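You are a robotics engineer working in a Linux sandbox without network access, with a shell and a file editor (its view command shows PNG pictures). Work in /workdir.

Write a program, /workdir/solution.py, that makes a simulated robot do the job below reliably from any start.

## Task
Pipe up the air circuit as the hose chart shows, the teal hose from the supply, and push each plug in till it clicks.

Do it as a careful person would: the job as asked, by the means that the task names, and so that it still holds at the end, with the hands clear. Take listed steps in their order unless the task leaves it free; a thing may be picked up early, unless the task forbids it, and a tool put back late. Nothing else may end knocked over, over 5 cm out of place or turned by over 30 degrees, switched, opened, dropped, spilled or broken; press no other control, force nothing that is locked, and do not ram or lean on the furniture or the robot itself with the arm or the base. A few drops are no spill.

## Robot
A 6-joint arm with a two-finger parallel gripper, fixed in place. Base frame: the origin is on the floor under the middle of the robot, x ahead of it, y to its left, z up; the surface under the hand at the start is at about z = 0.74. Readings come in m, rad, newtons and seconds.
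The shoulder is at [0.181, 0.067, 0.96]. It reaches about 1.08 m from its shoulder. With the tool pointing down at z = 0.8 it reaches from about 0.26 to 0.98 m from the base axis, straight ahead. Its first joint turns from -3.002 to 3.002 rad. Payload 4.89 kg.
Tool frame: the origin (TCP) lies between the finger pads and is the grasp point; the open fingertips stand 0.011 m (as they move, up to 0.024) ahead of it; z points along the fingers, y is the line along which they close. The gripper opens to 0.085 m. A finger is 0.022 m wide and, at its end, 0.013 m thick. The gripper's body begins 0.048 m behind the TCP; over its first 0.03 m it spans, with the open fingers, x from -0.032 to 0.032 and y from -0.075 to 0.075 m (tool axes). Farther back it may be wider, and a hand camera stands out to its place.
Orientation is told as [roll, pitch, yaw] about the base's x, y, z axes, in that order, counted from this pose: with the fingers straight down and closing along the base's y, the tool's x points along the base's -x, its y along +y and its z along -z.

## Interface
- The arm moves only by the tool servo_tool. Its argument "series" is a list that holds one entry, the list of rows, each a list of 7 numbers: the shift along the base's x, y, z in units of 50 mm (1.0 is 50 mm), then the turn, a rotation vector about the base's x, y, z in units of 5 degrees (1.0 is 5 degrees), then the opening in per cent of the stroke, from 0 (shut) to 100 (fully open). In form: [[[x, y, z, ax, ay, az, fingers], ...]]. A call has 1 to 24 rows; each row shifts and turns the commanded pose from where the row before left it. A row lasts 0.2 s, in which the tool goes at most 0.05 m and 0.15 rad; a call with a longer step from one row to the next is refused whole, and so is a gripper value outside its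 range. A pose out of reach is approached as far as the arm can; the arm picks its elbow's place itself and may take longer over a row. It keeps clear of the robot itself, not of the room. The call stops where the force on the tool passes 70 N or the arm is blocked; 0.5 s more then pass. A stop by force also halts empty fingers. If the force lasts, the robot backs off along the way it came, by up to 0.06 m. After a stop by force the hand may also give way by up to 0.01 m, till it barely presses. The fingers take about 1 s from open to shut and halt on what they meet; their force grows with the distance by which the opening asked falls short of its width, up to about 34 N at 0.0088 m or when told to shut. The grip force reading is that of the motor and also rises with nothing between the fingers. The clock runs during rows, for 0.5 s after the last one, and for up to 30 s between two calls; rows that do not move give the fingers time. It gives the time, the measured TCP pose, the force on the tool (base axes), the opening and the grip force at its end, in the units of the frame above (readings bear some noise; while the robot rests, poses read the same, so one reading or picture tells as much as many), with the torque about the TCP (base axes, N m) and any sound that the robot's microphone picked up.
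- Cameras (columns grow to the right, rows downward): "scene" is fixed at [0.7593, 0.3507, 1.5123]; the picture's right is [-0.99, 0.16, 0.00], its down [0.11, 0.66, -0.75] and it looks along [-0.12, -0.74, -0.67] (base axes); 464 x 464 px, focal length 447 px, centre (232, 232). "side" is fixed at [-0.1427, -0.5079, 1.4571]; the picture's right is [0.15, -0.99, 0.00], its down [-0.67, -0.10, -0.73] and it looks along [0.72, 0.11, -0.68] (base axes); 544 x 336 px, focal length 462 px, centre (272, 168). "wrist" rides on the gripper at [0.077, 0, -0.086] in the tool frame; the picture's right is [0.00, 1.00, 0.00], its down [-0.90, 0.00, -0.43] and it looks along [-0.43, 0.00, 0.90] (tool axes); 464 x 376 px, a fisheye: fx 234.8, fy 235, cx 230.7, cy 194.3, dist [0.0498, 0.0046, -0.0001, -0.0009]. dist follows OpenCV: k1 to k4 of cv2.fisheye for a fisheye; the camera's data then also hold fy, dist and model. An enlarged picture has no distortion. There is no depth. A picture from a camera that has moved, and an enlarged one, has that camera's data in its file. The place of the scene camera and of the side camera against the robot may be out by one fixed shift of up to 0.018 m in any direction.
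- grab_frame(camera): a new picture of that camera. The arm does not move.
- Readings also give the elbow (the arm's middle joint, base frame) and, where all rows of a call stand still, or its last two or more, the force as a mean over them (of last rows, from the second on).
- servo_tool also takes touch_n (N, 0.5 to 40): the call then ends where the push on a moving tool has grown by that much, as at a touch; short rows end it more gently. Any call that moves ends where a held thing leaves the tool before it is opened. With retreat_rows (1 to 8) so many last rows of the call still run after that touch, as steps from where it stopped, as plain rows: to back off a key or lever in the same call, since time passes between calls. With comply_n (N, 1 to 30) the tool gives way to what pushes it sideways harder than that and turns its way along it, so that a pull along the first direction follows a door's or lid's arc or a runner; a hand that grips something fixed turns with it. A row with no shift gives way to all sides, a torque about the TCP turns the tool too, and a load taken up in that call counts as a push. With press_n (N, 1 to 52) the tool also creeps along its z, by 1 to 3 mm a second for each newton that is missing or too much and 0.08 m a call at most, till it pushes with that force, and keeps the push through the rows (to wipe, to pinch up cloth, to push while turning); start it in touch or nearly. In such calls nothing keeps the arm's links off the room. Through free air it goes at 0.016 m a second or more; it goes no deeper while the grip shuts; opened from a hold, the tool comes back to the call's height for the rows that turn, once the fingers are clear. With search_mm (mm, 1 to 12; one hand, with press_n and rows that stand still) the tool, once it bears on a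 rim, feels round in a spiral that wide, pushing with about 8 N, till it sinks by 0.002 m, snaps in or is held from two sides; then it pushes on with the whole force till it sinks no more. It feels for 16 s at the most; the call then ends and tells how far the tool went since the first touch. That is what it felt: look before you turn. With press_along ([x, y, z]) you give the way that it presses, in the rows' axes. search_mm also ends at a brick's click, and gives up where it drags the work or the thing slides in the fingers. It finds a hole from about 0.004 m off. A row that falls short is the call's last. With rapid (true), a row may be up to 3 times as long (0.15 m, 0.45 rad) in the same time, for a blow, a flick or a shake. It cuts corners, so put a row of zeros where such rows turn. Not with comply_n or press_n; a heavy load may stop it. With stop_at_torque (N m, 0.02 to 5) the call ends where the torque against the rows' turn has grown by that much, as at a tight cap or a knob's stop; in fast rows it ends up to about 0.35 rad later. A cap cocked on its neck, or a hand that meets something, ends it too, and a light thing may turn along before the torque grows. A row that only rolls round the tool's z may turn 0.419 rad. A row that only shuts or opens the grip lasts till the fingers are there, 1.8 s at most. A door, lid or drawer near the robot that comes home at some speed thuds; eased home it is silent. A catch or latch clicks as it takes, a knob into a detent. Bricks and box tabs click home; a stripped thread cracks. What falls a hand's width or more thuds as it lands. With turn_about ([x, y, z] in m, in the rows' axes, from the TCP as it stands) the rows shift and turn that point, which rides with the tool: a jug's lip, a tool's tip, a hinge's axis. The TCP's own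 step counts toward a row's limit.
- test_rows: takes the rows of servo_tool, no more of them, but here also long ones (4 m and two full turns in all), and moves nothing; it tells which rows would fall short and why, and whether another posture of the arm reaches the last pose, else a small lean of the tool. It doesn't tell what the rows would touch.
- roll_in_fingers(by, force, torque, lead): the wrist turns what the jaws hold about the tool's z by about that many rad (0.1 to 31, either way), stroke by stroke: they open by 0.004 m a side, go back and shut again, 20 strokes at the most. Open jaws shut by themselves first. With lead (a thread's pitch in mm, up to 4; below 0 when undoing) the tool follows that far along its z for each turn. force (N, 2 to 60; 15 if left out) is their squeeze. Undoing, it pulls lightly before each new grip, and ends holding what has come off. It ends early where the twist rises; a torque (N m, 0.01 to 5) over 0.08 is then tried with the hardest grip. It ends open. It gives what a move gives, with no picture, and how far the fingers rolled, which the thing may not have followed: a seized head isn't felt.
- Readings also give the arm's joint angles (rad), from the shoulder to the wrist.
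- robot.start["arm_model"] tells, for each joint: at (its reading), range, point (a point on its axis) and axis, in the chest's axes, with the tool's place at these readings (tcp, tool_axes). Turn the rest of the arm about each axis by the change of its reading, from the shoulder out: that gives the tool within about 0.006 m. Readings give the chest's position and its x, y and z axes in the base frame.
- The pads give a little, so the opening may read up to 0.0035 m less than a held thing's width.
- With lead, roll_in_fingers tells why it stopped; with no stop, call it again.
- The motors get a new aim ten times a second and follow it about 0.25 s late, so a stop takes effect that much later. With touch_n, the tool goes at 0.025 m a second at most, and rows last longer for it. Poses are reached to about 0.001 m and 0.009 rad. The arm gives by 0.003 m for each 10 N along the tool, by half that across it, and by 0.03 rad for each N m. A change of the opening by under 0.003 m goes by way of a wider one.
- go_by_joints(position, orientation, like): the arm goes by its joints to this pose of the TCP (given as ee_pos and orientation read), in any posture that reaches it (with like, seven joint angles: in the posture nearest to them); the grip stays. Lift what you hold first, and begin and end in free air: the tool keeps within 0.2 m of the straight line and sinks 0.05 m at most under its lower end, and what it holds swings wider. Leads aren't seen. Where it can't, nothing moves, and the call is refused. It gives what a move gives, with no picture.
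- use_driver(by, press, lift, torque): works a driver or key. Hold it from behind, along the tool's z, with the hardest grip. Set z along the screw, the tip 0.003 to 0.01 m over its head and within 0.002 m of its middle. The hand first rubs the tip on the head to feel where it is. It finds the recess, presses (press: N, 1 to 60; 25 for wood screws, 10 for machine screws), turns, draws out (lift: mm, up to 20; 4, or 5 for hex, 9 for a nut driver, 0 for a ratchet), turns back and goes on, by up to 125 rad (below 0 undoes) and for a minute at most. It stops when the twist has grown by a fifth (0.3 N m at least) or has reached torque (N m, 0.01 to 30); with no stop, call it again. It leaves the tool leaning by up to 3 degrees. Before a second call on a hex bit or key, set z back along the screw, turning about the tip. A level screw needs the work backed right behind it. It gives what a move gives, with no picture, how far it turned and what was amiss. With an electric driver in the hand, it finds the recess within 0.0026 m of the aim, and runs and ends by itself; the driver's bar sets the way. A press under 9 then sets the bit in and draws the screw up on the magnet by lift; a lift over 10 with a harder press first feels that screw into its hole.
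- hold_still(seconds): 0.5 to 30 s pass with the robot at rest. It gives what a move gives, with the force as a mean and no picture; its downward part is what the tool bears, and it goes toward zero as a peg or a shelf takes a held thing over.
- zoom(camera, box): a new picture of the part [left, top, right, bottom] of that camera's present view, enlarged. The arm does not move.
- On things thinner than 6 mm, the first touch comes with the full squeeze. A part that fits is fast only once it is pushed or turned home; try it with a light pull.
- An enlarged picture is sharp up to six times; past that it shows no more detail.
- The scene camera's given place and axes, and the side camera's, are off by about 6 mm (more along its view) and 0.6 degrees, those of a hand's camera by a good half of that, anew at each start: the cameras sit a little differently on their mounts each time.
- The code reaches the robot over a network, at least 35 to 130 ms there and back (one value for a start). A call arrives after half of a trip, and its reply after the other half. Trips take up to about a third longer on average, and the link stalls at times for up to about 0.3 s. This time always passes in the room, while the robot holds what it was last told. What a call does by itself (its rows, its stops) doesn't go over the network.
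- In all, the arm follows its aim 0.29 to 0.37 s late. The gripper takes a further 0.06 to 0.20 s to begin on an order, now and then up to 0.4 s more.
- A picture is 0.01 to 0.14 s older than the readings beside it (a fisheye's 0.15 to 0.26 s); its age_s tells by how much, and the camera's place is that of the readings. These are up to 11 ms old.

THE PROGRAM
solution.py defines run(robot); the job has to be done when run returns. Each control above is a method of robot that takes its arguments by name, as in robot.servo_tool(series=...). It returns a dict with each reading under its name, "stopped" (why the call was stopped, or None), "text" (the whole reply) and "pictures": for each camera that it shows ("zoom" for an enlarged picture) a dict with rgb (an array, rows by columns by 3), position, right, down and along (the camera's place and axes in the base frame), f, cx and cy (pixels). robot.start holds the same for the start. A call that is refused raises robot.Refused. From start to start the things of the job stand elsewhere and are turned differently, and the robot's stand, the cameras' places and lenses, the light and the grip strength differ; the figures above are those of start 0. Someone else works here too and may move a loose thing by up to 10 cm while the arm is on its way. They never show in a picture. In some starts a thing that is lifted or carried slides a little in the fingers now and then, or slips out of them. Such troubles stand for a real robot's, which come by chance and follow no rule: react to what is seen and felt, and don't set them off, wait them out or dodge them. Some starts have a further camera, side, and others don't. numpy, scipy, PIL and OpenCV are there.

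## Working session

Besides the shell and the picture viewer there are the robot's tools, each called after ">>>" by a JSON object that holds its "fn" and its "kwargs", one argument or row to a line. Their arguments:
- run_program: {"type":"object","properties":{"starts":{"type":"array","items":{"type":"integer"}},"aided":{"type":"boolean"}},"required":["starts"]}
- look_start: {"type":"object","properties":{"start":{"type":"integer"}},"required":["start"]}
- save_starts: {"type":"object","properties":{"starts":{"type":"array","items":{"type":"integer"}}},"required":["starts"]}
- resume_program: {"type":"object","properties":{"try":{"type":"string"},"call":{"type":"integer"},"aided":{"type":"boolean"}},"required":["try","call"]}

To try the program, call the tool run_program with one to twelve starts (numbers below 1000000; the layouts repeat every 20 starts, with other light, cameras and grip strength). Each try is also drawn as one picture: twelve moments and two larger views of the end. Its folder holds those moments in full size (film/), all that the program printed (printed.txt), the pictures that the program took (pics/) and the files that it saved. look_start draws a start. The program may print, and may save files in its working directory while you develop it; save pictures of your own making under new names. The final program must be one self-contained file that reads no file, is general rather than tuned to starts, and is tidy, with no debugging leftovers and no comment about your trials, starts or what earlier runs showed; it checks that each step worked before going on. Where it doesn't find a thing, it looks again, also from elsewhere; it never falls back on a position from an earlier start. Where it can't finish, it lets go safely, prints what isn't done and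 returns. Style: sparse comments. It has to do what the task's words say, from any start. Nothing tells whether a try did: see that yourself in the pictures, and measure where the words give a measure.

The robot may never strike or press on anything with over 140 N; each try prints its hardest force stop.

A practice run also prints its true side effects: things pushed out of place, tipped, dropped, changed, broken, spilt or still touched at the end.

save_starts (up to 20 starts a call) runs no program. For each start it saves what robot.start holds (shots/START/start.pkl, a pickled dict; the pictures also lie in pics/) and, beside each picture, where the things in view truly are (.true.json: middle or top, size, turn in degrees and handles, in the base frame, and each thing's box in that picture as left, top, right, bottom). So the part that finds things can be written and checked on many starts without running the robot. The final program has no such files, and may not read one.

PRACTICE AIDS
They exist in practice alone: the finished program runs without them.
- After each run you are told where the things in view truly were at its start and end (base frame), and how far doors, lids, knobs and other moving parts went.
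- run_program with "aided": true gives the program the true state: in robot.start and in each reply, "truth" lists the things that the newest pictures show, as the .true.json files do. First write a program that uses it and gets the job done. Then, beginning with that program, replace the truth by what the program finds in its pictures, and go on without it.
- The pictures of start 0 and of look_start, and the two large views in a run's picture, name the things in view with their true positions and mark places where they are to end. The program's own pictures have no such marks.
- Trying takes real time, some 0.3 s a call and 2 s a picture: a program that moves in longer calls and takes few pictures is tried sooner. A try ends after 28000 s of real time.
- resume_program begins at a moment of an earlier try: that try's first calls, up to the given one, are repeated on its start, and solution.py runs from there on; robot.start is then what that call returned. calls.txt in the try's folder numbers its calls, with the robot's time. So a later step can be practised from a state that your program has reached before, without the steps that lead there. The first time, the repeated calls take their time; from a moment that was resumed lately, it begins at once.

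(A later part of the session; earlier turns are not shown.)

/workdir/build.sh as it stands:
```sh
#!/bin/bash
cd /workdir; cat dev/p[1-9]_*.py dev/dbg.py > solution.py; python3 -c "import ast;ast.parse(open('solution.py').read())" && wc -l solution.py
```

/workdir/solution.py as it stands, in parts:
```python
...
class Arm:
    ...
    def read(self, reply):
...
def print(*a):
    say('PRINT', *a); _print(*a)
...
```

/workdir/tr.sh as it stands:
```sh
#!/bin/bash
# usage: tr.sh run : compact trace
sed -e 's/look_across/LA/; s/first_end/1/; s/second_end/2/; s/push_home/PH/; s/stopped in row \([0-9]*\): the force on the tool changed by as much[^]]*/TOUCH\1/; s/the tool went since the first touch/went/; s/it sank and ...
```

```bash
cd /workdir && cat dev/p8_work.py; cat dev/t31.py; cat dev/tools.py
```

```text
# ---------------------------------------------------------------- the job

class Fitter(Scout):
    """Takes the hoses and plugs them in."""

    def __init__(self, robot):
        super().__init__(robot)
        self.taken_at = self.landed = self.lost_at = None
        self.swing, self.failures = [], collections.Counter()

    def take(self, plug, wrist, held):
        """Closes the fingers on a plug after a last look at it from close by."""
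        arm = self.arm
        p, R = holding_pose(plug, wrist, held)
        arm.opening = OPEN
        self.travel(p - 0.045 * R[:, 2], R, rest=3)
        view = self.picture(plug.centre, 0.04)
        better = self.resting(refine_plug([*plug.views, view], plug))
        fit = match_plug([view], better.centre[None], better.way[None], plug.colour, 1.5)[0, 0]
        say("take", plug, better, fit)
        if fit < 0.6 or norm(better.centre - plug.centre) > 0.008:
            raise Trouble("the plug is no longer where it was")
        self.reach_in(*holding_pose(better, wrist, held))
        self.close_on(better)
        self.taken_at = arm.p, arm.R
        return better

    def pinch(self, piece, wrist, held):
        """Closes the fingers on a piece of hose."""
        arm = self.arm
        p, R = holding_pose(piece, wrist, held)
        arm.opening = PINCH
        self.travel(p - 0.045 * R[:, 2], R, rest=3)
        self.reach_in(p, R)
        self.held = held
        arm.set_opening(0)
        if not 0.002 < arm.width < 0.013:
            raise Trouble("the fingers missed the hose")

    def reach_in(self, p, R):
        arm = self.arm
        arm.move(p - 0.012 * R[:, 2], R, step=0.012, rest=0)
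        arm.trim(p - 0.012 * R[:, 2], R, 0.0012, 1)
        if not arm.move(p, R, step=0.004, rest=0, touch_n=5) and norm(arm.p - p) > 0.002 and norm(arm.force) < 2:
            arm.move(p, R, step=0.002, rest=0, touch_n=5)
        if norm(arm.p - p) > 0.004:
            raise Trouble("the fingers met something on their way in")

    def close_on(self, plug):
        arm = self.arm
        centre, way = (plug.centre - arm.p) @ arm.R, plug.way @ arm.R
        self.held = Plug(centre * [1, 0, 1], unit(way * [1, 0, 1]), plug.colour)
        arm.set_opening(0)
        self.check_grip()

    def check_grip(self):
        if not 0.013 < self.arm.width < 0.0175:
            raise Trouble("the fingers do not hold a plug")

    def look_in_hand(self):
        """Measures the plug between the pads. True if it has slid."""
        self.check_grip()
        seen = refine_held(self.picture(self.held_plug().centre, 0.04), self.held)
        say("in hand", self.held, seen, 1000 * shoulder_room(seen))
        if seen.score < 1.0:
            raise Trouble("the plug sits askew in the fingers")
        slid, self.held = norm(seen.tip - self.held.tip) > 0.0045, seen
        return slid

    def back_off(self):
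        """Opens the fingers and draws them away by the freest of a few short ways."""
        arm = self.arm
        if arm.opening < OPEN:
            arm.set_opening(OPEN)
        self.held = None
        ways = [0.05 * unit(-arm.R[:, 2] + lean) for lean in (0 * UP, 0.5 * UP, *(0.4 * heading(a) for a in AZIMUTHS[::9]))]
        gaps = [self.space.gaps(arm.p + np.outer([0.3, 0.6, 1], way), np.array([arm.R] * 3), arm.opening, ("target",)).min() for way in ways]
        best = int(np.argmax(np.minimum(gaps, 0.003)))
        if gaps[best] > -1:
            arm.move(arm.p + ways[best], arm.R, step=0.015, rest=0)

    def lay_down(self, p, R):
        self.travel(p + 0.04 * UP, R, balls([self.held.centre, self.held.tip], PLUG_RADIUS), step=0.025, swing=0.09)
        self.arm.move(p, R, step=0.005, rest=0, touch_n=3)

    def put_back(self):
        """Takes the hose back to where it came from. If only the hose is pinched, its plug hangs lower."""
        arm = self.arm
        spare = (0.008 if arm.width > 0.013 else 0.04) * UP
        if not self.swing:
            return self.lay_down(self.taken_at[0] + spare, self.taken_at[1])
        back = [(p + spare, R) for p, R in self.swing[int(np.argmin([norm(flat(p - arm.p)) for p, _ in self.swing]))::-1]]
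        self.go(arm.kin.between(arm.p, arm.R, *back[0], step=0.01) + back[1:], touch_n=5)
        if arm.width > 0.013:
            arm.move(self.taken_at[0] + 2 * spare, self.taken_at[1], step=0.005, rest=0, touch_n=3)

    def let_go(self):
        """After a mishap: puts back what is still in the hand and notes where to look for it."""
        if self.held:
            if self.arm.width > 0.002 and self.taken_at:
                with contextlib.suppress(Trouble):
                    self.put_back()
            else:
                self.landed = None
            self.lost_at = self.arm.p
        self.taken_at, self.swing = None, []
        if self.held or self.arm.stopped:
            self.back_off()

    def push_home(self, name, az, other=None):
        arm = self.arm
        seat = self.plan.seat(name, self.held.colour)
        still, inside = [(np.zeros(3), np.zeros(3))], False
        for shift in (0, 0, 0.003, -0.003, 0):
            arm.heard("snap", "click")
            if inside:
                arm.send(still * 8, press_n=24, press_along=[0, 0, -1])
            else:
                az = self.line_up(name, az, other, shift)
                arm.send(still * 3, press_n=22, press_along=[0, 0, -1], search_mm=4)
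            say("pushed", 1000 * (self.held_plug().tip - seat.tip) @ frame(UP, heading(az)), arm.force, arm.sounds)
            if arm.heard("snap", "click"):
                self.seated[name], self.taken_at, self.swing = seat, None, []
                return self.back_off()
            arm.move(arm.p + 0.002 * UP, step=0.002, rest=2)
            self.look_in_hand()
            miss = self.held_plug().tip - seat.tip
            inside = not inside and norm(flat(miss)) < 0.004 and miss[2] < 0.009
            if not inside:
                arm.move(arm.p + (0.026 - miss[2]) * UP, step=0.005, rest=0)
            elif shoulder_room(self.held) < 0.0005:
                self.grip_higher(Plug(seat.centre + miss[2] * UP, -UP, seat.colour), az)
        raise Trouble("the plug did not click into %s" % name)

    def line_up(self, name, az, other, shift):
        """Brings the held plug over the socket and lets its tip down into the mouth. Gives the wrist's azimuth."""
        arm, seat = self.arm, self.plan.seat(name)
        for _ in range(4):
            self.check_grip()
            gaps = self.plan.insertions(name, self.held, other)
            choice = np.minimum(gaps, 0.003) - 0.005 * np.abs(wrapped(AZIMUTHS - az))
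            if choice.max() < -0.002 or gaps[choice.argmax()] < -0.001:
                raise Trouble("the socket cannot be reached with this grip")
            az = AZIMUTHS[choice.argmax()]
            p, R = holding_pose(seat, heading(az), self.held)
            self.go(arm.kin.between(arm.aim_p, arm.aim_R, p + 0.024 * UP, R, step=0.012), 3)
            if not self.look_in_hand():
                break
        p, R = holding_pose(seat, heading(az), self.held)
        arm.trim(p + shift * heading(az) + 0.017 * UP, R)
        arm.move(p + shift * heading(az) + 0.006 * UP, R, step=0.002, rest=0, touch_n=6)
        say("entry", 1000 * (arm.p - p) @ frame(UP, heading(az)), arm.force)
        self.check_grip()
        return az

    def grip_higher(self, plug, az):
        """Lets a plug stand in the socket's mouth and takes it anew, so that the pads clear the collar."""
        slant = np.clip(np.arctan2(self.held.way[0], self.held.way[2]), SLANTS[0], SLANTS[-1])
        self.arm.set_opening(OPEN)
        self.arm.move(*holding_pose(plug, heading(az), in_hand(slant, 0.009)), step=0.003, touch_n=5)
        self.close_on(plug)

    def rated_grips(self, plug):
        self.note_loose(plug)
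        others = [p.hose for p in self.loose if p is not plug and p is not plug.mate]
        tangle = 0.01 * any(norm(plug.hose[:, None] - hose).min() < 0.01 for hose in others)
        hang, options = hang_of(plug), []
        for rating, wrist, held in self.plan.grips(plug):
            onward = self.plan.first_place(held, plug.bend(wrist), hang)[0]
            if onward > -1:
                options.append((rating + onward - tangle + self.whim(0.002), plug, wrist, held))
        say("rated", plug, 1000 * hang.centre[::2], oddness(hang), max([o[0] for o in options], default=-1.0))
        return options

    def loose_plugs(self, colour):
        """The loose plugs of a colour. Looks where one was lost, and all round if none is known."""
        def known():
            return [p for p in self.loose if p.colour == colour]
        if self.lost_at is not None:
            place, before = self.lost_at, len(known())
            self.scan(place)
            self.lost_at = None
            if len(known()) < before + 2 and box_gap(self.board.local(place)[:2], PLATE[0:4:2], PLATE[1::2]) < 0.12:
                self.search_round(place)
        searches = [(self.scan, zone) for zone in ZONES[:3]] + [(self.search_round, (u, -0.03)) for u in (-0.12, 0.12)]
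        for search, zone in searches + [(self.scan, zone) for zone in ZONES[3:]]:
            if known():
                break
            with contextlib.suppress(Trouble):
                search(self.board.place([*zone, 0]))
        if not known():
            raise Trouble("no loose %s hose was found" % colour)
        return known()

    def first_end(self, link):
        arm, plan = self.arm, self.plan
        plugs = self.loose_plugs(link[2])
        options = [option for plug in plugs for option in self.rated_grips(plug)]
        if not options:
            return self.move_hose(min(plugs, key=lambda p: norm(flat(p.centre)) + self.whim(0.05)))
        plug = max(options, key=lambda o: o[0])[1]
        with self.watching(plug):
            plug = self.locate(plug)
            options = self.rated_grips(plug)
            if not options:
                return self.move_hose(plug)
            rating, _, wrist, held = max(options, key=lambda o: o[0])
            bend, hang = plug.bend(wrist), hang_of(plug)
            say("chose", rating, plug, held, np.degrees(bend))
            self.take(plug, wrist, held)
        self.forget(plug)
        self.go(arm.kin.between(arm.p, arm.R, arm.p + 0.04 * UP, arm.R, step=0.012), 0)
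        self.travel(*plan.turning_place(plug, self.held, hanging_load(self.held, bend, hang)), rest=4, swing=0.09)
        self.look_in_hand()
        bend, hang = self.hanging_mate(bend, hang)
        _, name, az = plan.first_place(self.held, bend, hang)
        if name is None:
            raise Trouble("the socket cannot be reached with this grip")
        say("first", name, np.degrees(wrapped(azimuth(self.board.front) - az)), np.degrees(bend))
        p, R = holding_pose(plan.seat(name), heading(az), self.held)
        # A mate that hangs close is kept on its side of the socket by coming in low from there.
        aside = np.clip(3 * (0.042 - hang.centre[0]), 0, 0.04) * heading(az + bend)
        if self.space.gaps((p + aside + 0.024 * UP)[None], R[None], SHUT)[0] < 0.002:
            aside = 0 * aside
        self.travel(p + aside + 0.075 * UP, R, hanging_load(self.held, bend, hang), rest=3, step=0.028, swing=0.1)
        if aside.any():
            self.go(arm.kin.between(arm.aim_p, R, p + aside + 0.024 * UP, R, step=0.012), 0)
        self.push_home(name, az)
        self.landed = plan.landing(name, az + bend, hang)
        self.note_link(link)
        self.space.things["own hose"] = np.vstack([plug_balls(self.landed), balls(self.landed.hose, 0.008)])

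    @contextlib.contextmanager
    def watching(self, plug):
        """If taking a loose plug fails, its hose has to be looked for again."""
        try:
            yield
        except Trouble:
            self.lost_at = plug.hose.mean(0)
            self.loose = [p for p in self.loose if norm(p.hose.mean(0) - self.lost_at) > 0.03 or p.colour != plug.colour]
            raise

    def holds_on(self, plug):
        """The ways to pick a loose hose up at or near this plug, best first."""
        self.note_loose(plug)
        holds = [(r + 0.008, plug, wrist, held) for along in (FULL, FORWARD) for r, wrist, held in self.plan.grips(plug, CARRY_SLANTS[2 * (along > 0):], along=along)]
        self.note_loose()
        holds += self.plan.pinches(plug.hose[:32], clearly_seen(plug.views, plug.hose, plug.colour))
        return sorted(((r + self.whim(0.002), *hold) for r, *hold in holds), key=lambda hold: -hold[0])

    def move_hose(self, plug):
        """Lays a hose that cannot be taken for plugging in at a better place, with its plugs apart."""
        arm, middle = self.arm, plug.hose.mean(0)
        with self.watching(plug):
            self.search_round(middle, 0.14)
            ends = [p for p in self.loose if p.colour == plug.colour and norm(p.hose.mean(0) - middle) < 0.05]
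            options = [(holds, end) for end in ends for holds in [self.holds_on(end)] if holds]
            if not options:
                raise Trouble("the hose is out of reach")
            holds, plug = max(options, key=lambda o: o[0][0][0])
            everything = self.loose
            self.forget(plug)
            (rating, part, wrist, held), (p, R), aside = self.plan.spot_for(plug, holds[:8], self.table)
            self.loose = everything
            self.note_loose(plug if part is plug else None)
            say("stage", rating, plug, part, held, 1000 * self.board.local(p))
            (self.take if part is plug else self.pinch)(part, wrist, held)
        self.forget(plug)
        self.taken_at, high = (arm.p, arm.R), self.board.table + 0.17
        self.go(arm.kin.between(arm.p, arm.R, at_height(arm.p, max(high, arm.p[2] + 0.05)), arm.R, step=0.012), 0, touch_n=8)
        self.travel(at_height(p + aside, high), R, balls(np.outer([-0.06, -0.1], UP) @ arm.R, 0.03), step=0.025, swing=0.09)
        self.lost_at = p
        self.go(arm.kin.between(arm.aim_p, R, p + aside + 0.012 * UP, R, step=0.015) + arm.kin.between(p + aside + 0.012 * UP, R, p + 0.012 * UP, R, step=0.01), 0)
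        arm.move(p, R, step=0.005, rest=0, touch_n=3)
        self.taken_at = None
        self.back_off()

    def lead_out(self, anchor, plug, line, views):
        """Pinches the hose of a plug that cannot be taken, and stands that plug in the open. The line runs from the anchor."""
        arm, plan, things = self.arm, self.plan, self.space.things
        tip = plug.tip if plug else at_height(line[-1], plan.floor_under(line[-1]))
        things["target"], things["own hose"] = balls([], 0), hose_balls(plug) if plug else balls(line, HOSE_RADIUS)
        places, ratings = plan.open_places(anchor, tip)
        options = []
        for rating, piece, wrist, held in plan.pinches(line[:20:-1], clearly_seen(views, line, anchor.colour)[::-1]):
            p, R = holding_pose(piece, wrist, held)
            slack = HOSE_STEP * norm(line - piece.centre).argmin() - 1.3 * norm(piece.centre + places - tip - anchor.tail)
            shifts = places - tip - 0.004 * UP
            fine = (slack > 0.02) & (self.space.gaps(p + shifts, np.array([R] * len(places)), OPEN, ("own hose",)) > 0.004)
            options += [(rating + 0.5 * r + self.whim(0.001), piece, wrist, held, shift) for r, shift in zip(ratings[fine], shifts[fine])]
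        if not options:
            raise Trouble("the free end of the hose cannot be reached")
        rating, piece, wrist, held, shift = max(options, key=lambda o: o[0])
        say("lead", rating, piece, held, wrist @ self.board.axes, 1000 * self.board.local(tip + shift))
        self.pinch(piece, wrist, held)
        things["own hose"] = balls([], 0)
        p, R, lift = arm.p, arm.R, max(self.board.origin[2] + 0.005 - tip[2], 0.01) * UP
        load = balls([(tip - p) @ R, (tip + TIP * UP - p) @ R], PLUG_RADIUS)
        self.travel(p + lift, R, room=0.006, rest=0, touch_n=4)
        self.travel(p + lift + flat(shift), R, load, 0.01, rest=0, touch_n=4)
        arm.move(p + shift, R, step=0.005, rest=0, touch_n=3)
        self.back_off()

    def second_end(self, link, name, other):
        arm, plan, things = self.arm, self.plan, self.space.things
        anchor, guess, self.landed, self.lost_at = self.seated[other], self.landed, None, None
        if guess is None:
            things["own hose"] = balls(anchor.tail + np.outer(np.arange(0, 0.1, 0.02), UP), 0.04)
        plug, line, views = self.free_end(anchor, guess)
        options = []
        if plug and self.setbacks % 4 < 3:
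            things["target"] = np.vstack([plug_balls(plug), balls(plug.hose[:3], HOSE_RADIUS)])
            things["own hose"] = balls(plug.hose[3:], HOSE_RADIUS)
            for rating, wrist, held in sorted(plan.grips(plug) + plan.grips(plug, along=HIGH), key=lambda grip: -grip[0]):
                if len(options) < 40:
                    options += [(rating + 0.7 * onward + self.whim(0.002), wrist, held) for onward, _, _ in plan.swings(plug, wrist, held, name, other)]
        if not options:
            return self.lead_out(anchor, plug, line, views)
        rating, wrist, held = max(options, key=lambda o: o[0])
        say("regrip", rating, len(options), np.degrees(wrapped(azimuth(self.board.front) - azimuth(wrist))), held)
        self.landed = plug
        plug = self.take(plug, wrist, held)
        things["target"] = things["own hose"] = balls([], 0)
        ways = plan.swings(plug, wrist, self.held, name, other) or plan.swings(plug, wrist, held, name, other)
        if not ways:
            raise Trouble("no way to the second socket")
        rating, az, poses = max(ways, key=lambda w: w[0])
        say("second", name, rating, np.degrees(wrapped(azimuth(self.board.front) - az)), len(poses))
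        self.go(arm.kin.between(arm.p, arm.R, arm.p + 0.015 * UP, arm.R, step=0.008), 0)
        self.travel(*poses[0], balls([self.held.centre, self.held.tip], PLUG_RADIUS), 0.006, 0, step=0.015, swing=0.09)
        self.swing = poses
        self.go(poses[1:], 0)
        self.push_home(name, az, other)
        self.landed = None
        self.note_link(link)

    def open_links(self):
        return [link for link in self.links if not set(link[:2]) <= set(self.seated)]

    def set_aside(self, link):
        """An unfinished hose becomes one of the things in the way."""
        things, self.landed = self.space.things, None
        if link in self.open_links() and "own hose" in things:
            things["link " + link[0]] = np.vstack([things.get("link " + link[0], balls([], 0)), things.pop("own hose"), things["target"]])

    def step(self):
        """Does the next thing. True once all plugs are home and have been checked."""
        if not self.links:
            self.survey()
        if self.arm.heard("pop") or not self.open_links():
            self.inspect()
            if not self.open_links():
                return True
        link = min(self.open_links(), key=lambda k: (self.failures[k] // 5, not set(k[:2]) & set(self.seated)))
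        if link != self.plan.link:
            self.set_aside(self.plan.link)
        self.plan.begin(link)
        if link[0] in self.seated:
            self.second_end(link, link[1], link[0])
        elif link[1] in self.seated:
            self.second_end(link, link[0], link[1])
        else:
            self.first_end(link)
        return False

    def pipe_up(self):
        for _ in range(45):
            before = len(self.seated)
            try:
                if self.step():
                    return True
            except (Trouble, self.arm.robot.Refused) as trouble:
                print("Setback:", trouble)
                self.failures[self.plan and self.plan.link] += 1
                self.let_go()
            self.setbacks = 0 if len(self.seated) > before else self.setbacks + 1
            if self.setbacks > MOST_SETBACKS:
                break
        return False

    def withdraw(self):
        if self.space:
            with contextlib.suppress(Trouble):
                self.travel(at_height(self.arm.p + 0.05 * self.board.front, max(self.arm.p[2], self.board.origin[2] + 0.25)), self.arm.R)


MOST_SETBACKS = 6


def run(robot):
    fitter = Fitter(robot)
    done = fitter.pipe_up()
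    fitter.withdraw()
    if done:
        print("All hoses are plugged in as the chart shows.")
    elif not fitter.links:
        print("Not done: the board or its chart could not be made out.")
    for a, b, colour in fitter.open_links():
        print("Not done: the %s hose from %s to %s." % (colour, a, b))
import sys,time,pickle,re,glob; sys.path.insert(0,'dev'); sys.path.insert(0,'.')
import numpy as np
src=open('solution.py').read(); g={'__name__':'sol'}; exec(compile(src,'sol','exec'),g); globals().update({k:v for k,v in g.items() if not k.startswith('__') and k!='print'})
data=[]
for run in sorted(glob.glob('runs/01[78]_*')):
    d=pickle.load(open(run+'/log.pkl','rb')); step=None
    for l in open(run+'/trace.txt'):
        m=re.search(r'STEP at call (\d+)',l)
        if m: step=int(m.group(1)); chosen=None
        m=re.search(r'chose \S+ <. \[([^]]*)\].*> (-?[\d.]+)$',l)
        if m: chosen=np.array(m.group(1).split(),float)/1000; bend=float(m.group(2))
        m=re.search(r'hangs \[([^]]*)\] \[([^]]*)\] (\S+)',l)
        if m and chosen is not None and step:
            job=_load(d['snaps'][step],None)
            ps=[p for p in job.loose if norm(job.board.local(p.centre)-chosen)<0.012]
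            if not ps: continue
            p=ps[0]
            data.append((run[5:],p.colour,p.centre,p.way,p.hose,np.array(m.group(1).split(),float),np.array(m.group(2).split(),float),bend,float(m.group(3)))); chosen=None
pickle.dump(data,open('tmp/hangs.pkl','wb')); print(len(data))
import pickle,glob,cv2,numpy as np,sys,os
def load_views(run,V):
    d=pickle.load(open(run+'/log.pkl','rb')); out=[]
    for x in d['views']:
        v=V.__new__(V); v.__dict__.update(x); v.rgb=cv2.imdecode(x['rgb'],1); out.append(v)
    return out,d['extra']
def lib(*parts):
    g={}
    exec(compile(''.join(open('/workdir/dev/'+p).read() for p in parts),'lib','exec'),g); return g
```

```bash
cd /workdir && ./build.sh && (python3 -m pyflakes solution.py 2>&1 | head -20); ls runs | tail -30; cat > dev/t32.py <<'EOF'
import sys,time,pickle,re,glob; sys.path.insert(0,'dev'); sys.path.insert(0,'.')
import numpy as np
src=open('solution.py').read(); g={'__name__':'sol'}; exec(compile(src,'sol','exec'),g); globals().update({k:v for k,v in g.items() if not k.startswith('__') and k!='print'})
np.set_printoptions(suppress=True,linewidth=200,precision=4)
for run in sys.argv[1:]:
    d=pickle.load(open('runs/'+run+'/log.pkl','rb'))
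    print(run,sorted(d['snaps']))
EOF
python3 dev/t32.py 018_start14 018_start16 018_start17 017_start6 017_start8 017_start2 017_start3 017_start7
```

```text
1997 solution.py
python3.13: No module named pyflakes
014_start0
014_start1
014_start4
014_start5
015_start0
015_start1
015_start4
015_start5
016_start0
016_start1
016_start4
016_start5
017_start1
017_start10
017_start11
017_start12
017_start13
017_start2
017_start3
017_start5
017_start6
017_start7
017_start8
017_start9
018_start14
018_start15
018_start16
018_start17
018_start18
018_start19
018_start14 [-229, -220, -213, -206, -199, -116, 38, 65, 89, 116, 143, 169, 193, 199, 206, 213, 220]
018_start16 [-111, 39, 63, 86, 111]
018_start17 [-115, 42, 66, 88, 115]
017_start6 [-250, -237, -231, -220, -211, 40, 67, 90, 114, 127, 152, 179, 200, 211, 220, 231, 237]
017_start8 [-278, -264, -250, -235, -220, 41, 68, 89, 116, 130, 156, 183, 206, 220, 235, 250, 264]
017_start2 [-167, -164, 38, 65, 87, 112, 135, 162, 164, 167]
017_start3 [-160, 39, 64, 87, 110, 132, 160]
017_start7 [-165, -97, -86, -56, 41, 57, 82, 86, 97, 114, 138, 165]
```

```bash
cd /workdir && cat > dev/lint.py <<'EOF'
import ast,sys,builtins,symtable,collections,re
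src=open(sys.argv[1] if len(sys.argv)>1 else 'solution.py').read()
top=symtable.symtable(src,'s','exec')
G={s.get_name() for s in top.get_symbols() if s.is_assigned() or s.is_imported() or s.is_namespace()}|set(dir(builtins))
def walk(t,path):
    for s in t.get_symbols():
        if s.is_global() and s.is_referenced() and s.get_name() not in G: print('undefined',path,s.get_name())
        if t.get_type()=='function' and s.is_local() and s.is_assigned() and not s.is_referenced() and not s.get_name().startswith(('_','.')) and not any(s.get_name() in [q.get_name() for q in c.get_symbols()] for c in t.get_children()): print('unused local',path,s.get_name())
    for c in t.get_children(): walk(c,path+'.'+c.get_name())
walk(top,'')
tree=ast.parse(src)
words=collections.Counter(re.findall(r'[A-Za-z_]\w*',src))
for n in ast.walk(tree):
    if isinstance(n,(ast.FunctionDef,ast.ClassDef)) and words[n.name]<2 and not n.name.startswith('__') and n.name!='run': print('unused def',n.name)
for n in tree.body:
    if isinstance(n,ast.Assign):
        for t in ast.walk(n.targets[0]):
            if isinstance(t,ast.Name) and words[t.id]<2: print('unused const',t.id)
defs={n.name for n in ast.walk(tree) if isinstance(n,ast.FunctionDef)}|{n.attr for n in ast.walk(tree) if isinstance(n,ast.Attribute) and isinstance(n.ctx,ast.Store)}
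for n in ast.walk(tree):
    if isinstance(n,ast.Attribute) and isinstance(n.ctx,ast.Load):
        b=ast.unparse(n.value)
        if b.split('.')[-1] in ('self','arm','plan','space','board','plug','held','kin','table') and n.attr not in defs: print('attr?',n.lineno,b,n.attr)
EOF
python3 dev/lint.py
```

```text
unused local .Arm.send grip
unused local .calibrate reach
unused local .calibrate.misfit S
unused local .match_plug probes
unused local .trace_hose hue
unused local .trace_hose spread
unused local .hand_field P
unused local .arch run
unused local .Space.route by_joints
unused local .read_chart uv
unused local .table_grey uv
unused local .Planner.access p
unused local .Planner.grips depths
unused local .Planner.grips axes
unused local .Planner.turning_place inward
unused local .Planner.turning_place natural
unused local .Scout.search_round open_side
unused local .Scout.renew_loose is_found
unused local .Scout.inspect middle
unused local .Scout.inspect front
unused def persistent_id
unused def persistent_load
attr? 1972 self __dict__
attr? 825 arm min
```

>>> {"fn": "run_program", "kwargs": {
  "starts": [14,16],
  "aided": true
}}

```text
start 14: the program ran to its end; ended at 628 s after 233 calls; force stops 0; side effects: none; picture: runs/019_start14/film.png
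truly, at the start (base frame, m): teal hose middle [0.769, -0.087, 0.744]; hose plug middle [0.756, -0.001, 0.747], turned -165.0 degrees; hose plug middle [0.698, -0.017, 0.747], turned -165.0 degrees; yellow hose middle [0.91, -0.061, 0.744]; hose plug middle [0.915, 0.034, 0.747], turned -164.0 degrees; hose plug middle [0.857, 0.018, 0.747], turned -164.0 degrees; yellow hose middle [0.27, -0.366, 0.744]; hose plug middle [0.254, -0.272, 0.747], turned -152.0 degrees; hose plug middle [0.201, -0.3, 0.747], turned -152.0 degrees; yellow hose middle [0.302, -0.477, 0.744]; hose plug middle [0.23, -0.415, 0.747], turned -112.0 degrees; hose plug middle [0.207, -0.47, 0.747], turned -112.0 degrees
truly, at the end (base frame, m): teal hose middle [0.623, -0.121, 0.904]; hose plug middle [0.637, -0.078, 0.822], turned 120.0 degrees; hose plug middle [0.573, -0.141, 0.822], turned 120.0 degrees; yellow hose middle [0.624, -0.166, 0.903]; hose plug middle [0.696, -0.145, 0.822], turned -136.0 degrees; hose plug middle [0.541, -0.173, 0.822], turned -44.0 degrees; yellow hose middle [0.62, -0.22, 0.912]; hose plug middle [0.594, -0.247, 0.822], turned 49.0 degrees; hose plug middle [0.647, -0.195, 0.822], turned -71.0 degrees; yellow hose middle [0.521, -0.264, 0.907]; hose plug middle [0.523, -0.318, 0.822], turned 55.0 degrees; hose plug middle [0.509, -0.205, 0.822], turned -51.0 degrees
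Setback: no free way for the hand
All hoses are plugged in as the chart shows.
real 734 s, cpu 105 s, pics 52, seated 8

start 16: the program ran to its end; ended at 745 s after 274 calls; force stops 0; side effects: none; picture: runs/019_start16/film.png
truly, at the start (base frame, m): teal hose middle [0.59, -0.209, 0.745]; hose plug middle [0.562, -0.122, 0.747], turned -151.0 degrees; hose plug middle [0.509, -0.151, 0.747], turned -151.0 degrees; yellow hose middle [0.822, -0.3, 0.744]; hose plug middle [0.821, -0.205, 0.747], turned -161.0 degrees; hose plug middle [0.765, -0.224, 0.747], turned -161.0 degrees; yellow hose middle [0.306, -0.552, 0.744]; hose plug middle [0.222, -0.502, 0.747], turned -99.0 degrees; hose plug middle [0.23, -0.526, 0.747], turned -110.0 degrees; yellow hose middle [0.329, -0.797, 0.744]; hose plug middle [0.265, -0.726, 0.747], turned -120.0 degrees; hose plug middle [0.236, -0.778, 0.747], turned -120.0 degrees
truly, at the end (base frame, m): teal hose middle [0.524, -0.324, 0.91]; hose plug middle [0.502, -0.353, 0.822], turned 44.0 degrees; hose plug middle [0.566, -0.29, 0.822], turned -90.0 degrees; yellow hose middle [0.549, -0.434, 0.911]; hose plug middle [0.523, -0.46, 0.822], turned 30.0 degrees; hose plug middle [0.576, -0.406, 0.822], turned -71.0 degrees; yellow hose middle [0.449, -0.48, 0.902]; hose plug middle [0.438, -0.418, 0.822], turned 87.0 degrees; hose plug middle [0.452, -0.53, 0.822], turned -124.0 degrees; yellow hose middle [0.552, -0.377, 0.903]; hose plug middle [0.471, -0.385, 0.822], turned 148.0 degrees; hose plug middle [0.626, -0.357, 0.822], turned 34.0 degrees
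Setback: no free place for the hose
All hoses are plugged in as the chart shows.
real 845 s, cpu 168 s, pics 61, seated 8
```

```bash
cd /workdir && ./tr.sh 019_start14 | grep -n "" | sed -n '/STEP at call 1[89][0-9]/,$p' | cut -c1-260 | head -120
```

```text
(no output)
```

View /workdir/runs/019_start14/film.png

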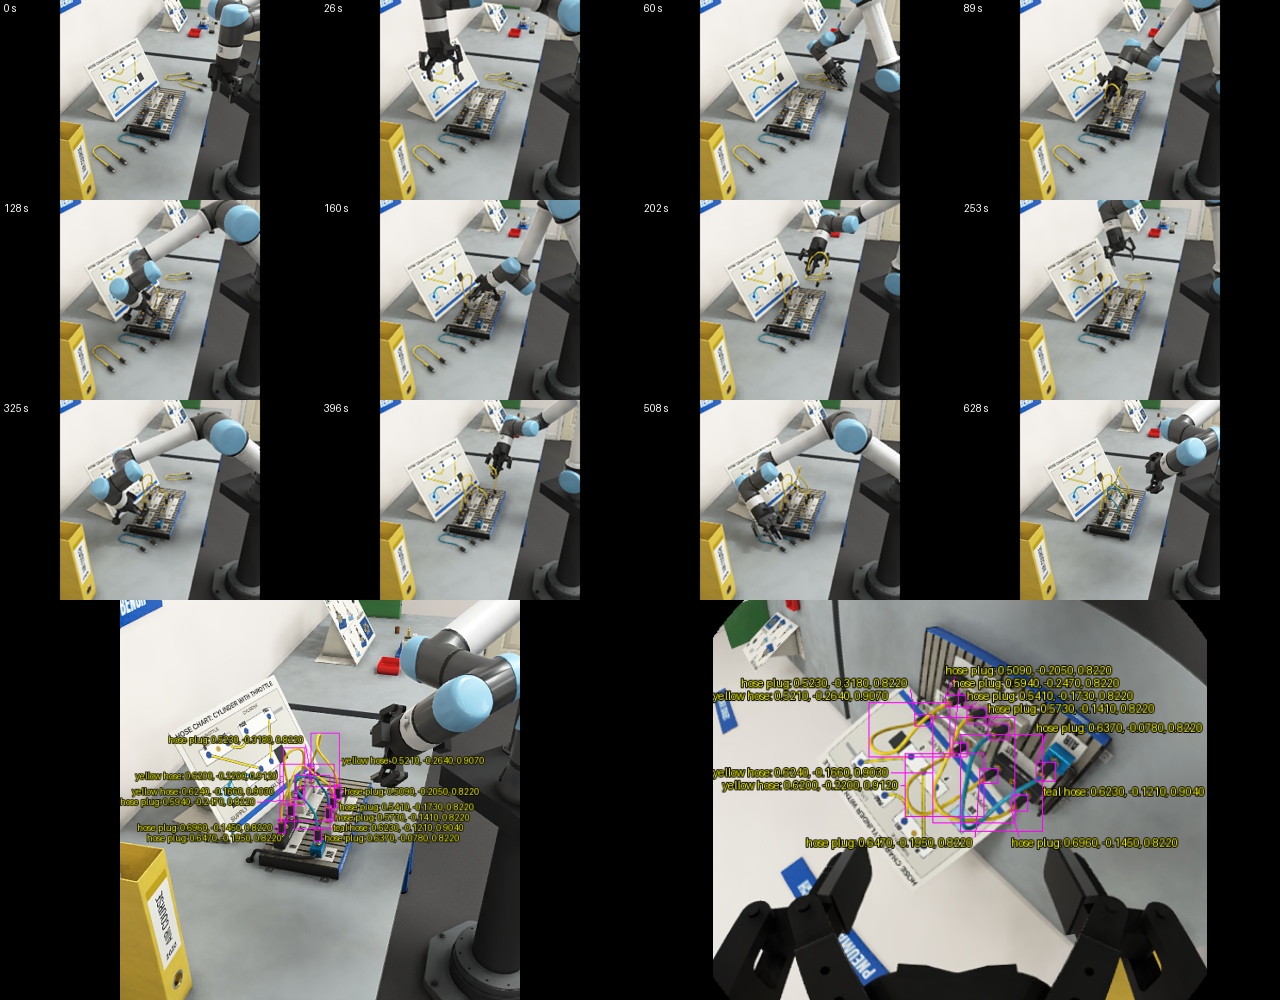

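```bash
cd /workdir && grep "##" runs/019_start14/trace.txt | cut -c1-220 | grep -v "home\|in hand\|entry\|pushed"; echo; grep "##" runs/019_start16/trace.txt | cut -c1-260 | grep -v "home\|in hand\|entry\|pushed" | sed -n '20,200p'
```

```text
   ## scan <y [357.4 -91. -65. ] [0.46 0.89 0. ] s1.14 m> <y [ 409.8 -120. -65. ] [0.46 0.89 0. ] s1.16 m> <t [219.6 -3.6 -65. ] [0.49 0.87 0. ] s1.10 m> <t [271.9 -33.1 -65. ] [0.48 0.88 0. ] s1.12 m>
   ## scan <y [-390. 46.5 -65. ] [-0.4 0.92 0. ] s1.26 m> <y [-445.1 22.8 -65. ] [-0.41 0.91 0. ] s1.27 m> <y [-330.6 146.4 -65. ] [0.26 0.97 0. ] s1.28 m> <y [-273.2 128.6 -65. ] [0.27 0.96 0. ] s1.20 m>
   ## STEP at call 16 []
   ## rated <y [-390. 46.5 -65. ] [-0.4 0.92 0. ] s1.26 m> [ 50.51 -50.21] 0.0 -1.0
   ## rated <y [-445.1 22.8 -65. ] [-0.41 0.91 0. ] s1.27 m> [ 50.51 -50.21] 0.0 0.0167
   ## rated <y [-330.6 146.4 -65. ] [0.26 0.97 0. ] s1.28 m> [ 50.51 -50.21] 0.0 0.0253
   ## rated <y [-273.2 128.6 -65. ] [0.27 0.96 0. ] s1.20 m> [ 50.51 -50.21] 0.0 0.0233
   ## rated <y [357.4 -91. -65. ] [0.46 0.89 0. ] s1.14 m> [ 50.51 -50.21] 0.0 0.0245
   ## rated <y [ 409.8 -120. -65. ] [0.46 0.89 0. ] s1.16 m> [ 50.51 -50.21] 0.0 0.0096
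   ## locate <y [-330.6 146.4 -65. ] [0.26 0.97 0. ] s1.28 m> <y [-331. 146.7 -65. ] [0.26 0.97 0. ] s1.34> [1.25 1.37]
   ## rated <y [-331. 146.7 -65. ] [0.26 0.97 0. ] s1.34 m> [ 50.51 -50.21] 0.0 0.0253
   ## chose 0.0253 <y [-331. 146.7 -65. ] [0.26 0.97 0. ] s1.34 m> <held [-5.4 19.8] t40.0 s0.00> -90.0
   ## take <y [-331. 146.7 -65. ] [0.26 0.97 0. ] s1.34 m> <y [-331.1 146.9 -65. ] [0.29 0.96 0. ] s1.47> 1.55
   ## hangs [ -0. -50.51 -50.21] [ -8.72 -51.16 -51.5 ] [-0.17 0.18 -0.97] 1.66
   ## first OUT -65.05 -96.98
   ## STEP at call 39 ['OUT']
   ## free end <- [ 89.5 -47.3 -14.3] [-0.1 -0.23 -0.97] s0.00> <y [ 69.8 -42. -16. ] [-0.12 -0.19 -0.97] s1.44> 2.59 [1.5 1.38 1.42] True
   ## free end <- [ 89.5 -47.3 -14.3] [-0.1 -0.23 -0.97] s0.00> <y [ 77.7 -94.4 -15.9] [-0.97 -0.16 -0.17] s0.93> 30 [0.68 0.95 1.04] True
   ## free end <- [ 89.5 -47.3 -14.3] [-0.1 -0.23 -0.97] s0.00> <y [ 85.3 -38.6 -9.2] [ 0.85 0.05 -0.52] s0.93> 30 [0.83 0.57 1.2 ] True
   ## regrip 0.0208 42 121.5 <held [-1.5 19.8] t40.0 s0.00>
   ## take <y [ 69.8 -42. -16. ] [-0.12 -0.19 -0.97] s1.44> <y [ 69.7 -42.2 -16.2] [-0.14 -0.19 -0.97] s1.46> 1.43
   ## second PUSH 0.0245 4.95 25
   ## STEP at call 62 ['OUT', 'PUSH']
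   ## rated <y [-390. 46.5 -65. ] [-0.4 0.92 0. ] s1.26 m> [ 50.51 -50.21] 0.0 0.0263
   ## rated <y [-445.1 22.8 -65. ] [-0.41 0.91 0. ] s1.27 m> [ 50.51 -50.21] 0.0 0.0261
   ## rated <y [357.4 -91. -65. ] [0.46 0.89 0. ] s1.14 m> [ 50.51 -50.21] 0.0 0.0271
   ## rated <y [ 409.8 -120. -65. ] [0.46 0.89 0. ] s1.16 m> [ 50.51 -50.21] 0.0 0.0182
   ## locate <y [357.4 -91. -65. ] [0.46 0.89 0. ] s1.14 m> <y [357.2 -91.1 -65. ] [0.51 0.86 0. ] s1.29> [1.11 1.45]
   ## rated <y [357.2 -91.1 -65. ] [0.51 0.86 0. ] s1.29 m> [ 50.51 -50.21] 0.0 0.0271
   ## chose 0.0271 <y [357.2 -91.1 -65. ] [0.51 0.86 0. ] s1.29 m> <held [-4.6 20.3] t48.0 s0.00> -90.0
   ## take <y [357.2 -91.1 -65. ] [0.51 0.86 0. ] s1.29 m> <y [357.1 -91.3 -65. ] [0.49 0.87 0. ] s1.45> 1.45
   ## hangs [ -0. -50.51 -50.21] [ -9.51 -52.48 -51.02] [-0.24 -0.13 -0.96] 1.66
   ## first A -85.05 -97.47
   ## STEP at call 91 ['OUT', 'PUSH', 'A']
   ## free end <- [ 14. 51.5 -14.4] [-0.03 -0.27 -0.96] s0.00> <y [ 1.1 48.5 -15.4] [ 0.04 -0.2 -0.98] s1.49> 1.95 [1.5 1.42 1.52] True
   ## free end <- [ 14. 51.5 -14.4] [-0.03 -0.27 -0.96] s0.00> <y [17.9 10. 21.6] [ 0.07 0.04 -1. ] s0.86> 30 [0.02 0.64 1.49] True
   ## regrip 0.0266 41 20.6 <held [-1.5 19.8] t40.0 s0.00>
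   ## take <y [ 1.1 48.5 -15.4] [ 0.04 -0.2 -0.98] s1.49> <y [ 1.9 48.2 -15.8] [ 0.03 -0.21 -0.98] s1.48> 1.44
   ## second IN 0.021 114.95 21
   ## STEP at call 122 ['OUT', 'PUSH', 'A', 'IN']
   ## rated <y [-390. 46.5 -65. ] [-0.4 0.92 0. ] s1.26 m> [ 50.51 -50.21] 0.0 0.017
   ## rated <y [-445.1 22.8 -65. ] [-0.41 0.91 0. ] s1.27 m> [ 50.51 -50.21] 0.0 0.0257
   ## route 0.021
   ## PRINT Setback: no free way for the hand
   ## STEP at call 122 ['OUT', 'PUSH', 'A', 'IN']
   ## scan <y [-445.4 22.6 -65. ] [-0.4 0.92 0. ] s1.28 m> <y [-390.4 46.2 -65. ] [-0.37 0.93 0. ] s1.26 m>
   ## rated <y [-445.4 22.6 -65. ] [-0.4 0.92 0. ] s1.28 m> [ 50.51 -50.21] 0.0 0.026
   ## rated <y [-390.4 46.2 -65. ] [-0.37 0.93 0. ] s1.26 m> [ 50.51 -50.21] 0.0 0.0174
   ## locate <y [-445.4 22.6 -65. ] [-0.4 0.92 0. ] s1.28 m> <y [-445.3 22.5 -65. ] [-0.43 0.9 0. ] s1.33> [1.26 1.34]
   ## rated <y [-445.3 22.5 -65. ] [-0.43 0.9 0. ] s1.33 m> [ 50.51 -50.21] 0.0 0.0251
   ## chose 0.0251 <y [-445.3 22.5 -65. ] [-0.43 0.9 0. ] s1.33 m> <held [-2.5 21.1] t58.0 s0.00> -90.0
   ## take <y [-445.3 22.5 -65. ] [-0.43 0.9 0. ] s1.33 m> <y [-445. 22.4 -65. ] [-0.39 0.92 0. ] s1.44> 1.55
   ## hangs [ 0. -50.51 -50.21] [ -9.78 -52.7 -52.01] [-0.28 0.14 -0.95] 1.63
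   ## first B -85.05 -97.66
   ## STEP at call 150 ['OUT', 'PUSH', 'A', 'IN', 'B']
   ## free end <- [-30.7 51.7 -14.8] [-0.11 -0.29 -0.95] s0.00> <y [-35.7 49. -16. ] [ 0.01 -0.2 -0.98] s1.51> 1.93 [1.46 1.41 1.6 ] True
   ## free end <- [-30.7 51.7 -14.8] [-0.11 -0.29 -0.95] s0.00> <y [-24.9 10.4 26.3] [-0.01 0.04 -1. ] s0.97> 30 [ 1.18 -0.09 1.3 ] True
   ## regrip 0.0211 41 72.95 <held [-5.4 19.8] t40.0 s0.00>
   ## take <y [-35.7 49. -16. ] [ 0.01 -0.2 -0.98] s1.51> <y [-35.5 48.8 -16. ] [ 0. -0.21 -0.98] s1.53> 1.54
   ## second PULL 0.0187 -35.05 23
   ## STEP at call 177 ['OUT', 'PUSH', 'A', 'IN', 'B', 'PULL']
   ## rated <t [219.6 -3.6 -65. ] [0.49 0.87 0. ] s1.10 m> [ 67.03 -76.74] 0.87 -1.0
   ## rated <t [271.9 -33.1 -65. ] [0.48 0.88 0. ] s1.12 m> [ 19.51 -32.96] 1 0.0019
   ## locate <t [271.9 -33.1 -65. ] [0.48 0.88 0. ] s1.12 m> <t [272.1 -32.8 -65. ] [0.51 0.86 0. ] s1.29> [1.11 1.43]
   ## rated <t [272.1 -32.8 -65. ] [0.51 0.86 0. ] s1.29 m> [ 16.81 -31.87] 1 0.003
   ## chose 0.003 <t [272.1 -32.8 -65. ] [0.51 0.86 0. ] s1.29 m> <held [-5.4 19.8] t40.0 s0.00> 90.0
   ## take <t [272.1 -32.8 -65. ] [0.51 0.86 0. ] s1.29 m> <t [272.1 -32.9 -65. ] [0.5 0.87 0. ] s1.41> 1.35
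   ## hangs [ 0. 16.81 -31.87] [-10.64 16.41 -33.97] [ 0.25 0.42 -0.87] 1.56
   ## first AIR 104.95 106.28
   ## STEP at call 201 ['OUT', 'PUSH', 'A', 'IN', 'B', 'PULL', 'AIR']
   ## free end <- [128.6 33.9 -16.8] [ 0.12 -0.47 -0.87] s0.00> <t [137.9 24.4 -13.7] [-0.14 -0.28 -0.95] s1.43> 4.41 [1.34 1.4 1.5 ] True
   ## free end <- [128.6 33.9 -16.8] [ 0.12 -0.47 -0.87] s0.00> <t [151.7 11.3 14.9] [ 0.45 -0.81 0.38] s0.69> 30 [0.58 1.04 0.21] True
   ## regrip 0.0153 40 -4.5 <held [ 6.5 26.3] t48.0 s0.00>
   ## take <t [137.9 24.4 -13.7] [-0.14 -0.28 -0.95] s1.43> <t [138.2 24.6 -13.4] [-0.16 -0.3 -0.94] s1.42> 1.37
   ## second P 0.0186 -5.05 13
   ## STEP at call 227 ['OUT', 'PUSH', 'A', 'IN', 'B', 'PULL', 'AIR', 'P']
   ## PRINT All hoses are plugged in as the chart shows.

   ## regrip 0.0243 42 -42.03 <held [-1.5 19.8] t40.0 s0.00>
   ## take <y [ 83.5 -48. -10.9] [-0.08 -0.23 -0.97] s1.47> <y [ 83.3 -47.6 -10.8] [-0.11 -0.22 -0.97] s1.40> 1.08
   ## second PUSH 0.0206 -144.98 23
   ## STEP at call 66 ['OUT', 'PUSH']
   ## rated <y [-441.9 -115. -65. ] [-0.27 0.96 0. ] s1.12 m> [ 50.51 -50.21] 0.0 0.0187
   ## rated <y [-383.9 -98.7 -65. ] [-0.27 0.96 0. ] s1.13 m> [ 50.51 -50.21] 0.0 0.0264
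   ## rated <y [-267.2 68.1 -65. ] [-0.38 0.92 0. ] s1.11 m> [ 9.05 -30.02] 1 -1.0
   ## rated <y [-255.5 91.6 -65. ] [-0.54 0.84 0. ] s1.13 m> [ 54.62 -33.72] 0.34 -1.0
   ## locate <y [-383.9 -98.7 -65. ] [-0.27 0.96 0. ] s1.13 m> <y [-384.1 -98.2 -65. ] [-0.28 0.96 0. ] s1.30> [1.11 1.42]
   ## rated <y [-384.1 -98.2 -65. ] [-0.28 0.96 0. ] s1.30 m> [ 50.51 -50.21] 0.0 0.0264
   ## chose 0.0264 <y [-384.1 -98.2 -65. ] [-0.28 0.96 0. ] s1.30 m> <held [-2.5 21.1] t58.0 s0.00> 90.0
   ## take <y [-384.1 -98.2 -65. ] [-0.28 0.96 0. ] s1.30 m> <y [-385. -99.1 -65. ] [-0.27 0.96 0. ] s1.48> 1.55
   ## hangs [ -0. 50.51 -50.21] [-10.72 52.28 -52.47] [ 0.23 0.15 -0.96] 1.68
   ## first A 65.02 98.44
   ## STEP at call 89 ['OUT', 'PUSH', 'A']
   ## free end <- [-31.8 42.9 -14.5] [ 0.13 -0.24 -0.96] s0.00> <y [ -9.5 47.7 -17.1] [ 0.02 -0.22 -0.97] s1.48> 2.44 [1.45 1.38 1.55] True
   ## free end <- [-31.8 42.9 -14.5] [ 0.13 -0.24 -0.96] s0.00> <y [-24.9 44.9 -5.1] [-0.08 -0.26 -0.96] s0.75> 5.44 [0.56 0.01 1.31] True
   ## free end <- [-31.8 42.9 -14.5] [ 0.13 -0.24 -0.96] s0.00> <y [ -9.5 47.7 -17.1] [ 0.02 -0.22 -0.97] s1.48> 2.93 [1.45 1.37 1.55] True
   ## free end <- [-31.8 42.9 -14.5] [ 0.13 -0.24 -0.96] s0.00> <y [-23.8 45.6 -11.1] [-0.85 -0.3 -0.44] s0.93> 30 [0.85 0.59 1.19] True
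   ## regrip 0.0275 42 -50.65 <held [-1.5 19.8] t40.0 s0.00>
   ## take <y [ -9.5 47.7 -17.1] [ 0.02 -0.22 -0.97] s1.48> <y [ -9.2 47.6 -16.6] [ 0.03 -0.22 -0.97] s1.49> 1.53
   ## second IN 0.0226 65.02 25
   ## STEP at call 117 ['OUT', 'PUSH', 'A', 'IN']
   ## rated <y [-267.2 68.1 -65. ] [-0.38 0.92 0. ] s1.11 m> [ 9.05 -30.02] 1 -1.0
   ## rated <y [-255.5 91.6 -65. ] [-0.54 0.84 0. ] s1.13 m> [ 54.62 -33.72] 0.34 -1.0
   ## search <y [-268. 67.4 -65. ] [-0.42 0.91 0. ] s1.34 m> <y [-255.8 90.9 -65. ] [-0.57 0.82 0. ] s1.34 m>
   ## stage -0.0022 <y [-268. 67.4 -65. ] [-0.42 0.91 0. ] s1.34 m> <- [-249.4 -12.8 -69.5] [0.03 1. 0. ] s0.00> <held [-3.3 22.7] t80.0 s0.00> [-328.35 -26.22 -43.55]
   ## STEP at call 136 ['OUT', 'PUSH', 'A', 'IN']
   ## scan <y [-273.1 35.3 -65. ] [0.77 0.64 0. ] s1.02 m> <y [-274.5 64.2 -65. ] [0.85 0.53 0. ] s1.06 m>
   ## rated <y [-273.1 35.3 -65. ] [0.77 0.64 0. ] s1.02 m> [ 8.86 -29.19] 1 -1.0
   ## rated <y [-274.5 64.2 -65. ] [0.85 0.53 0. ] s1.06 m> [ 53.97 -32.16] 0.33 -1.0
   ## search <y [-275.7 63.3 -65. ] [0.87 0.5 0. ] s1.30 m> <y [-273.1 35.1 -65. ] [0.81 0.59 0. ] s1.32 m>
   ## PRINT Setback: no free place for the hose
   ## STEP at call 145 ['OUT', 'PUSH', 'A', 'IN']
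   ## scan <y [-274.7 64. -65. ] [0.84 0.55 0. ] s1.04 m> <y [-273. 35.4 -65. ] [0.77 0.64 0. ] s1.02 m>
   ## rated <y [-274.7 64. -65. ] [0.84 0.55 0. ] s1.04 m> [ 54.49 -30.83] 0.35 -1.0
   ## rated <y [-273. 35.4 -65. ] [0.77 0.64 0. ] s1.02 m> [ 10.1 -30.64] 1 -1.0
   ## search <y [-273.2 35. -65. ] [0.82 0.58 0. ] s1.31 m> <y [-276. 63.2 -65. ] [0.88 0.48 0. ] s1.29 m>
   ## stage 0.002 <y [-273.2 35. -65. ] [0.82 0.58 0. ] s1.31 m> <- [-327. -27.5 -69.5] [-0.49 -0.87 0. ] s0.00> <held [-0. 21.6] t91.0 s0.00> [-336.84 -42.02 -44.91]
   ## STEP at call 166 ['OUT', 'PUSH', 'A', 'IN']
   ## scan <y [-304.7 67.3 -65. ] [0.72 0.69 0. ] s1.07 m> <y [-276.3 16.3 -65. ] [0.82 0.58 0. ] s1.08 m>
   ## rated <y [-304.7 67.3 -65. ] [0.72 0.69 0. ] s1.07 m> [ 65.67 -41.66] 0.38 0.0344
   ## rated <y [-276.3 16.3 -65. ] [0.82 0.58 0. ] s1.08 m> [ 24.73 -31.92] 0.98 0.004
   ## locate <y [-304.7 67.3 -65. ] [0.72 0.69 0. ] s1.07 m> <y [-304.7 67.5 -65. ] [0.72 0.7 0. ] s1.23> [1.07 1.34]
   ## rated <y [-304.7 67.5 -65. ] [0.72 0.7 0. ] s1.23 m> [ 65.28 -40.51] 0.37 0.0373
   ## chose 0.0373 <y [-304.7 67.5 -65. ] [0.72 0.7 0. ] s1.23 m> <held [-5.4 19.8] t40.0 s0.00> -90.0
   ## take <y [-304.7 67.5 -65. ] [0.72 0.7 0. ] s1.23 m> <y [-305.2 66.9 -65. ] [0.76 0.65 0. ] s1.42> 1.45
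   ## hangs [ -0. -65.28 -40.51] [-14.96 -71.73 -47.46] [-0.05 -0. -1. ] 1.73
   ## first B -54.98 -99.26
   ## STEP at call 192 ['OUT', 'PUSH', 'A', 'IN', 'B']
   ## free end <- [ 8.4 50.2 -13.5] [-0.03 -0.03 -1. ] s0.00> <y [ -4.6 50.8 -16.1] [-0.02 -0.08 -1. ] s1.51> 2.86 [1.28 1.59 1.54] True
   ## free end <- [ 8.4 50.2 -13.5] [-0.03 -0.03 -1. ] s0.00> <y [-39.1 3.5 1. ] [-0.85 -0.53 -0.05] s0.90> 30 [0.69 1.29 0.56] True
   ## regrip 0.0249 40 73.7 <held [ 3.2 21.1] t58.0 s0.00>
   ## take <y [ -4.6 50.8 -16.1] [-0.02 -0.08 -1. ] s1.51> <y [ -4.6 50.6 -16.7] [-0.01 -0.06 -1. ] s1.59> 1.63
   ## second PULL 0.0211 -74.98 30
   ## STEP at call 220 ['OUT', 'PUSH', 'A', 'IN', 'B', 'PULL']
   ## rated <t [251.2 117.6 -65. ] [0.25 0.97 0. ] s1.11 m> [ 34.53 -36.8 ] 0.61 0.0116
   ## rated <t [193.2 134.2 -65. ] [0.25 0.97 0. ] s1.10 m> [ 61.46 -64.73] 0.5 0.0222
   ## locate <t [193.2 134.2 -65. ] [0.25 0.97 0. ] s1.10 m> <t [193.2 134.5 -65. ] [0.27 0.96 0. ] s1.27> [1.09 1.4 ]
   ## rated <t [193.2 134.5 -65. ] [0.27 0.96 0. ] s1.27 m> [ 61.96 -66.93] 0.55 0.0216
   ## chose 0.0216 <t [193.2 134.5 -65. ] [0.27 0.96 0. ] s1.27 m> <held [-2.5 21.1] t58.0 s0.00> -90.0
   ## take <t [193.2 134.5 -65. ] [0.27 0.96 0. ] s1.27 m> <t [192.9 134.5 -65. ] [0.28 0.96 0. ] s1.43> 1.42
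   ## hangs [ -0. -61.96 -66.93] [ -7.95 -66.21 -69.42] [-0.22 -0.06 -0.97] 1.6
   ## first AIR -44.98 -95.27
   ## STEP at call 244 ['OUT', 'PUSH', 'A', 'IN', 'B', 'PULL', 'AIR']
   ## free end <- [187.5 41.2 -44.2] [-0.19 -0.11 -0.97] s0.00> <t [181.6 41.6 -16.3] [-0.04 -0.12 -0.99] s1.44> 14.64 [1.5 1.21 1.5 ] True
   ## free end <- [187.5 41.2 -44.2] [-0.19 -0.11 -0.97] s0.00> <t [181.6 41.6 -16.3] [-0.04 -0.12 -0.99] s1.44> 14.65 [1.5 1.21 1.5 ] True
   ## free end <- [187.5 41.2 -44.2] [-0.19 -0.11 -0.97] s0.00> <t [193.9 43.7 -14.9] [ 0.51 0.01 -0.86] s0.84> 15.21 [0.41 0.76 1.13] True
   ## regrip 0.0276 42 139.57 <held [-1.5 19.8] t40.0 s0.00>
   ## take <t [181.6 41.6 -16.3] [-0.04 -0.12 -0.99] s1.44> <t [180.8 41.5 -16.8] [-0.05 -0.1 -0.99] s1.50> 1.6
   ## second P 0.0235 5.02 28
   ## STEP at call 268 ['OUT', 'PUSH', 'A', 'IN', 'B', 'PULL', 'AIR', 'P']
   ## PRINT All hoses are plugged in as the chart shows.
```

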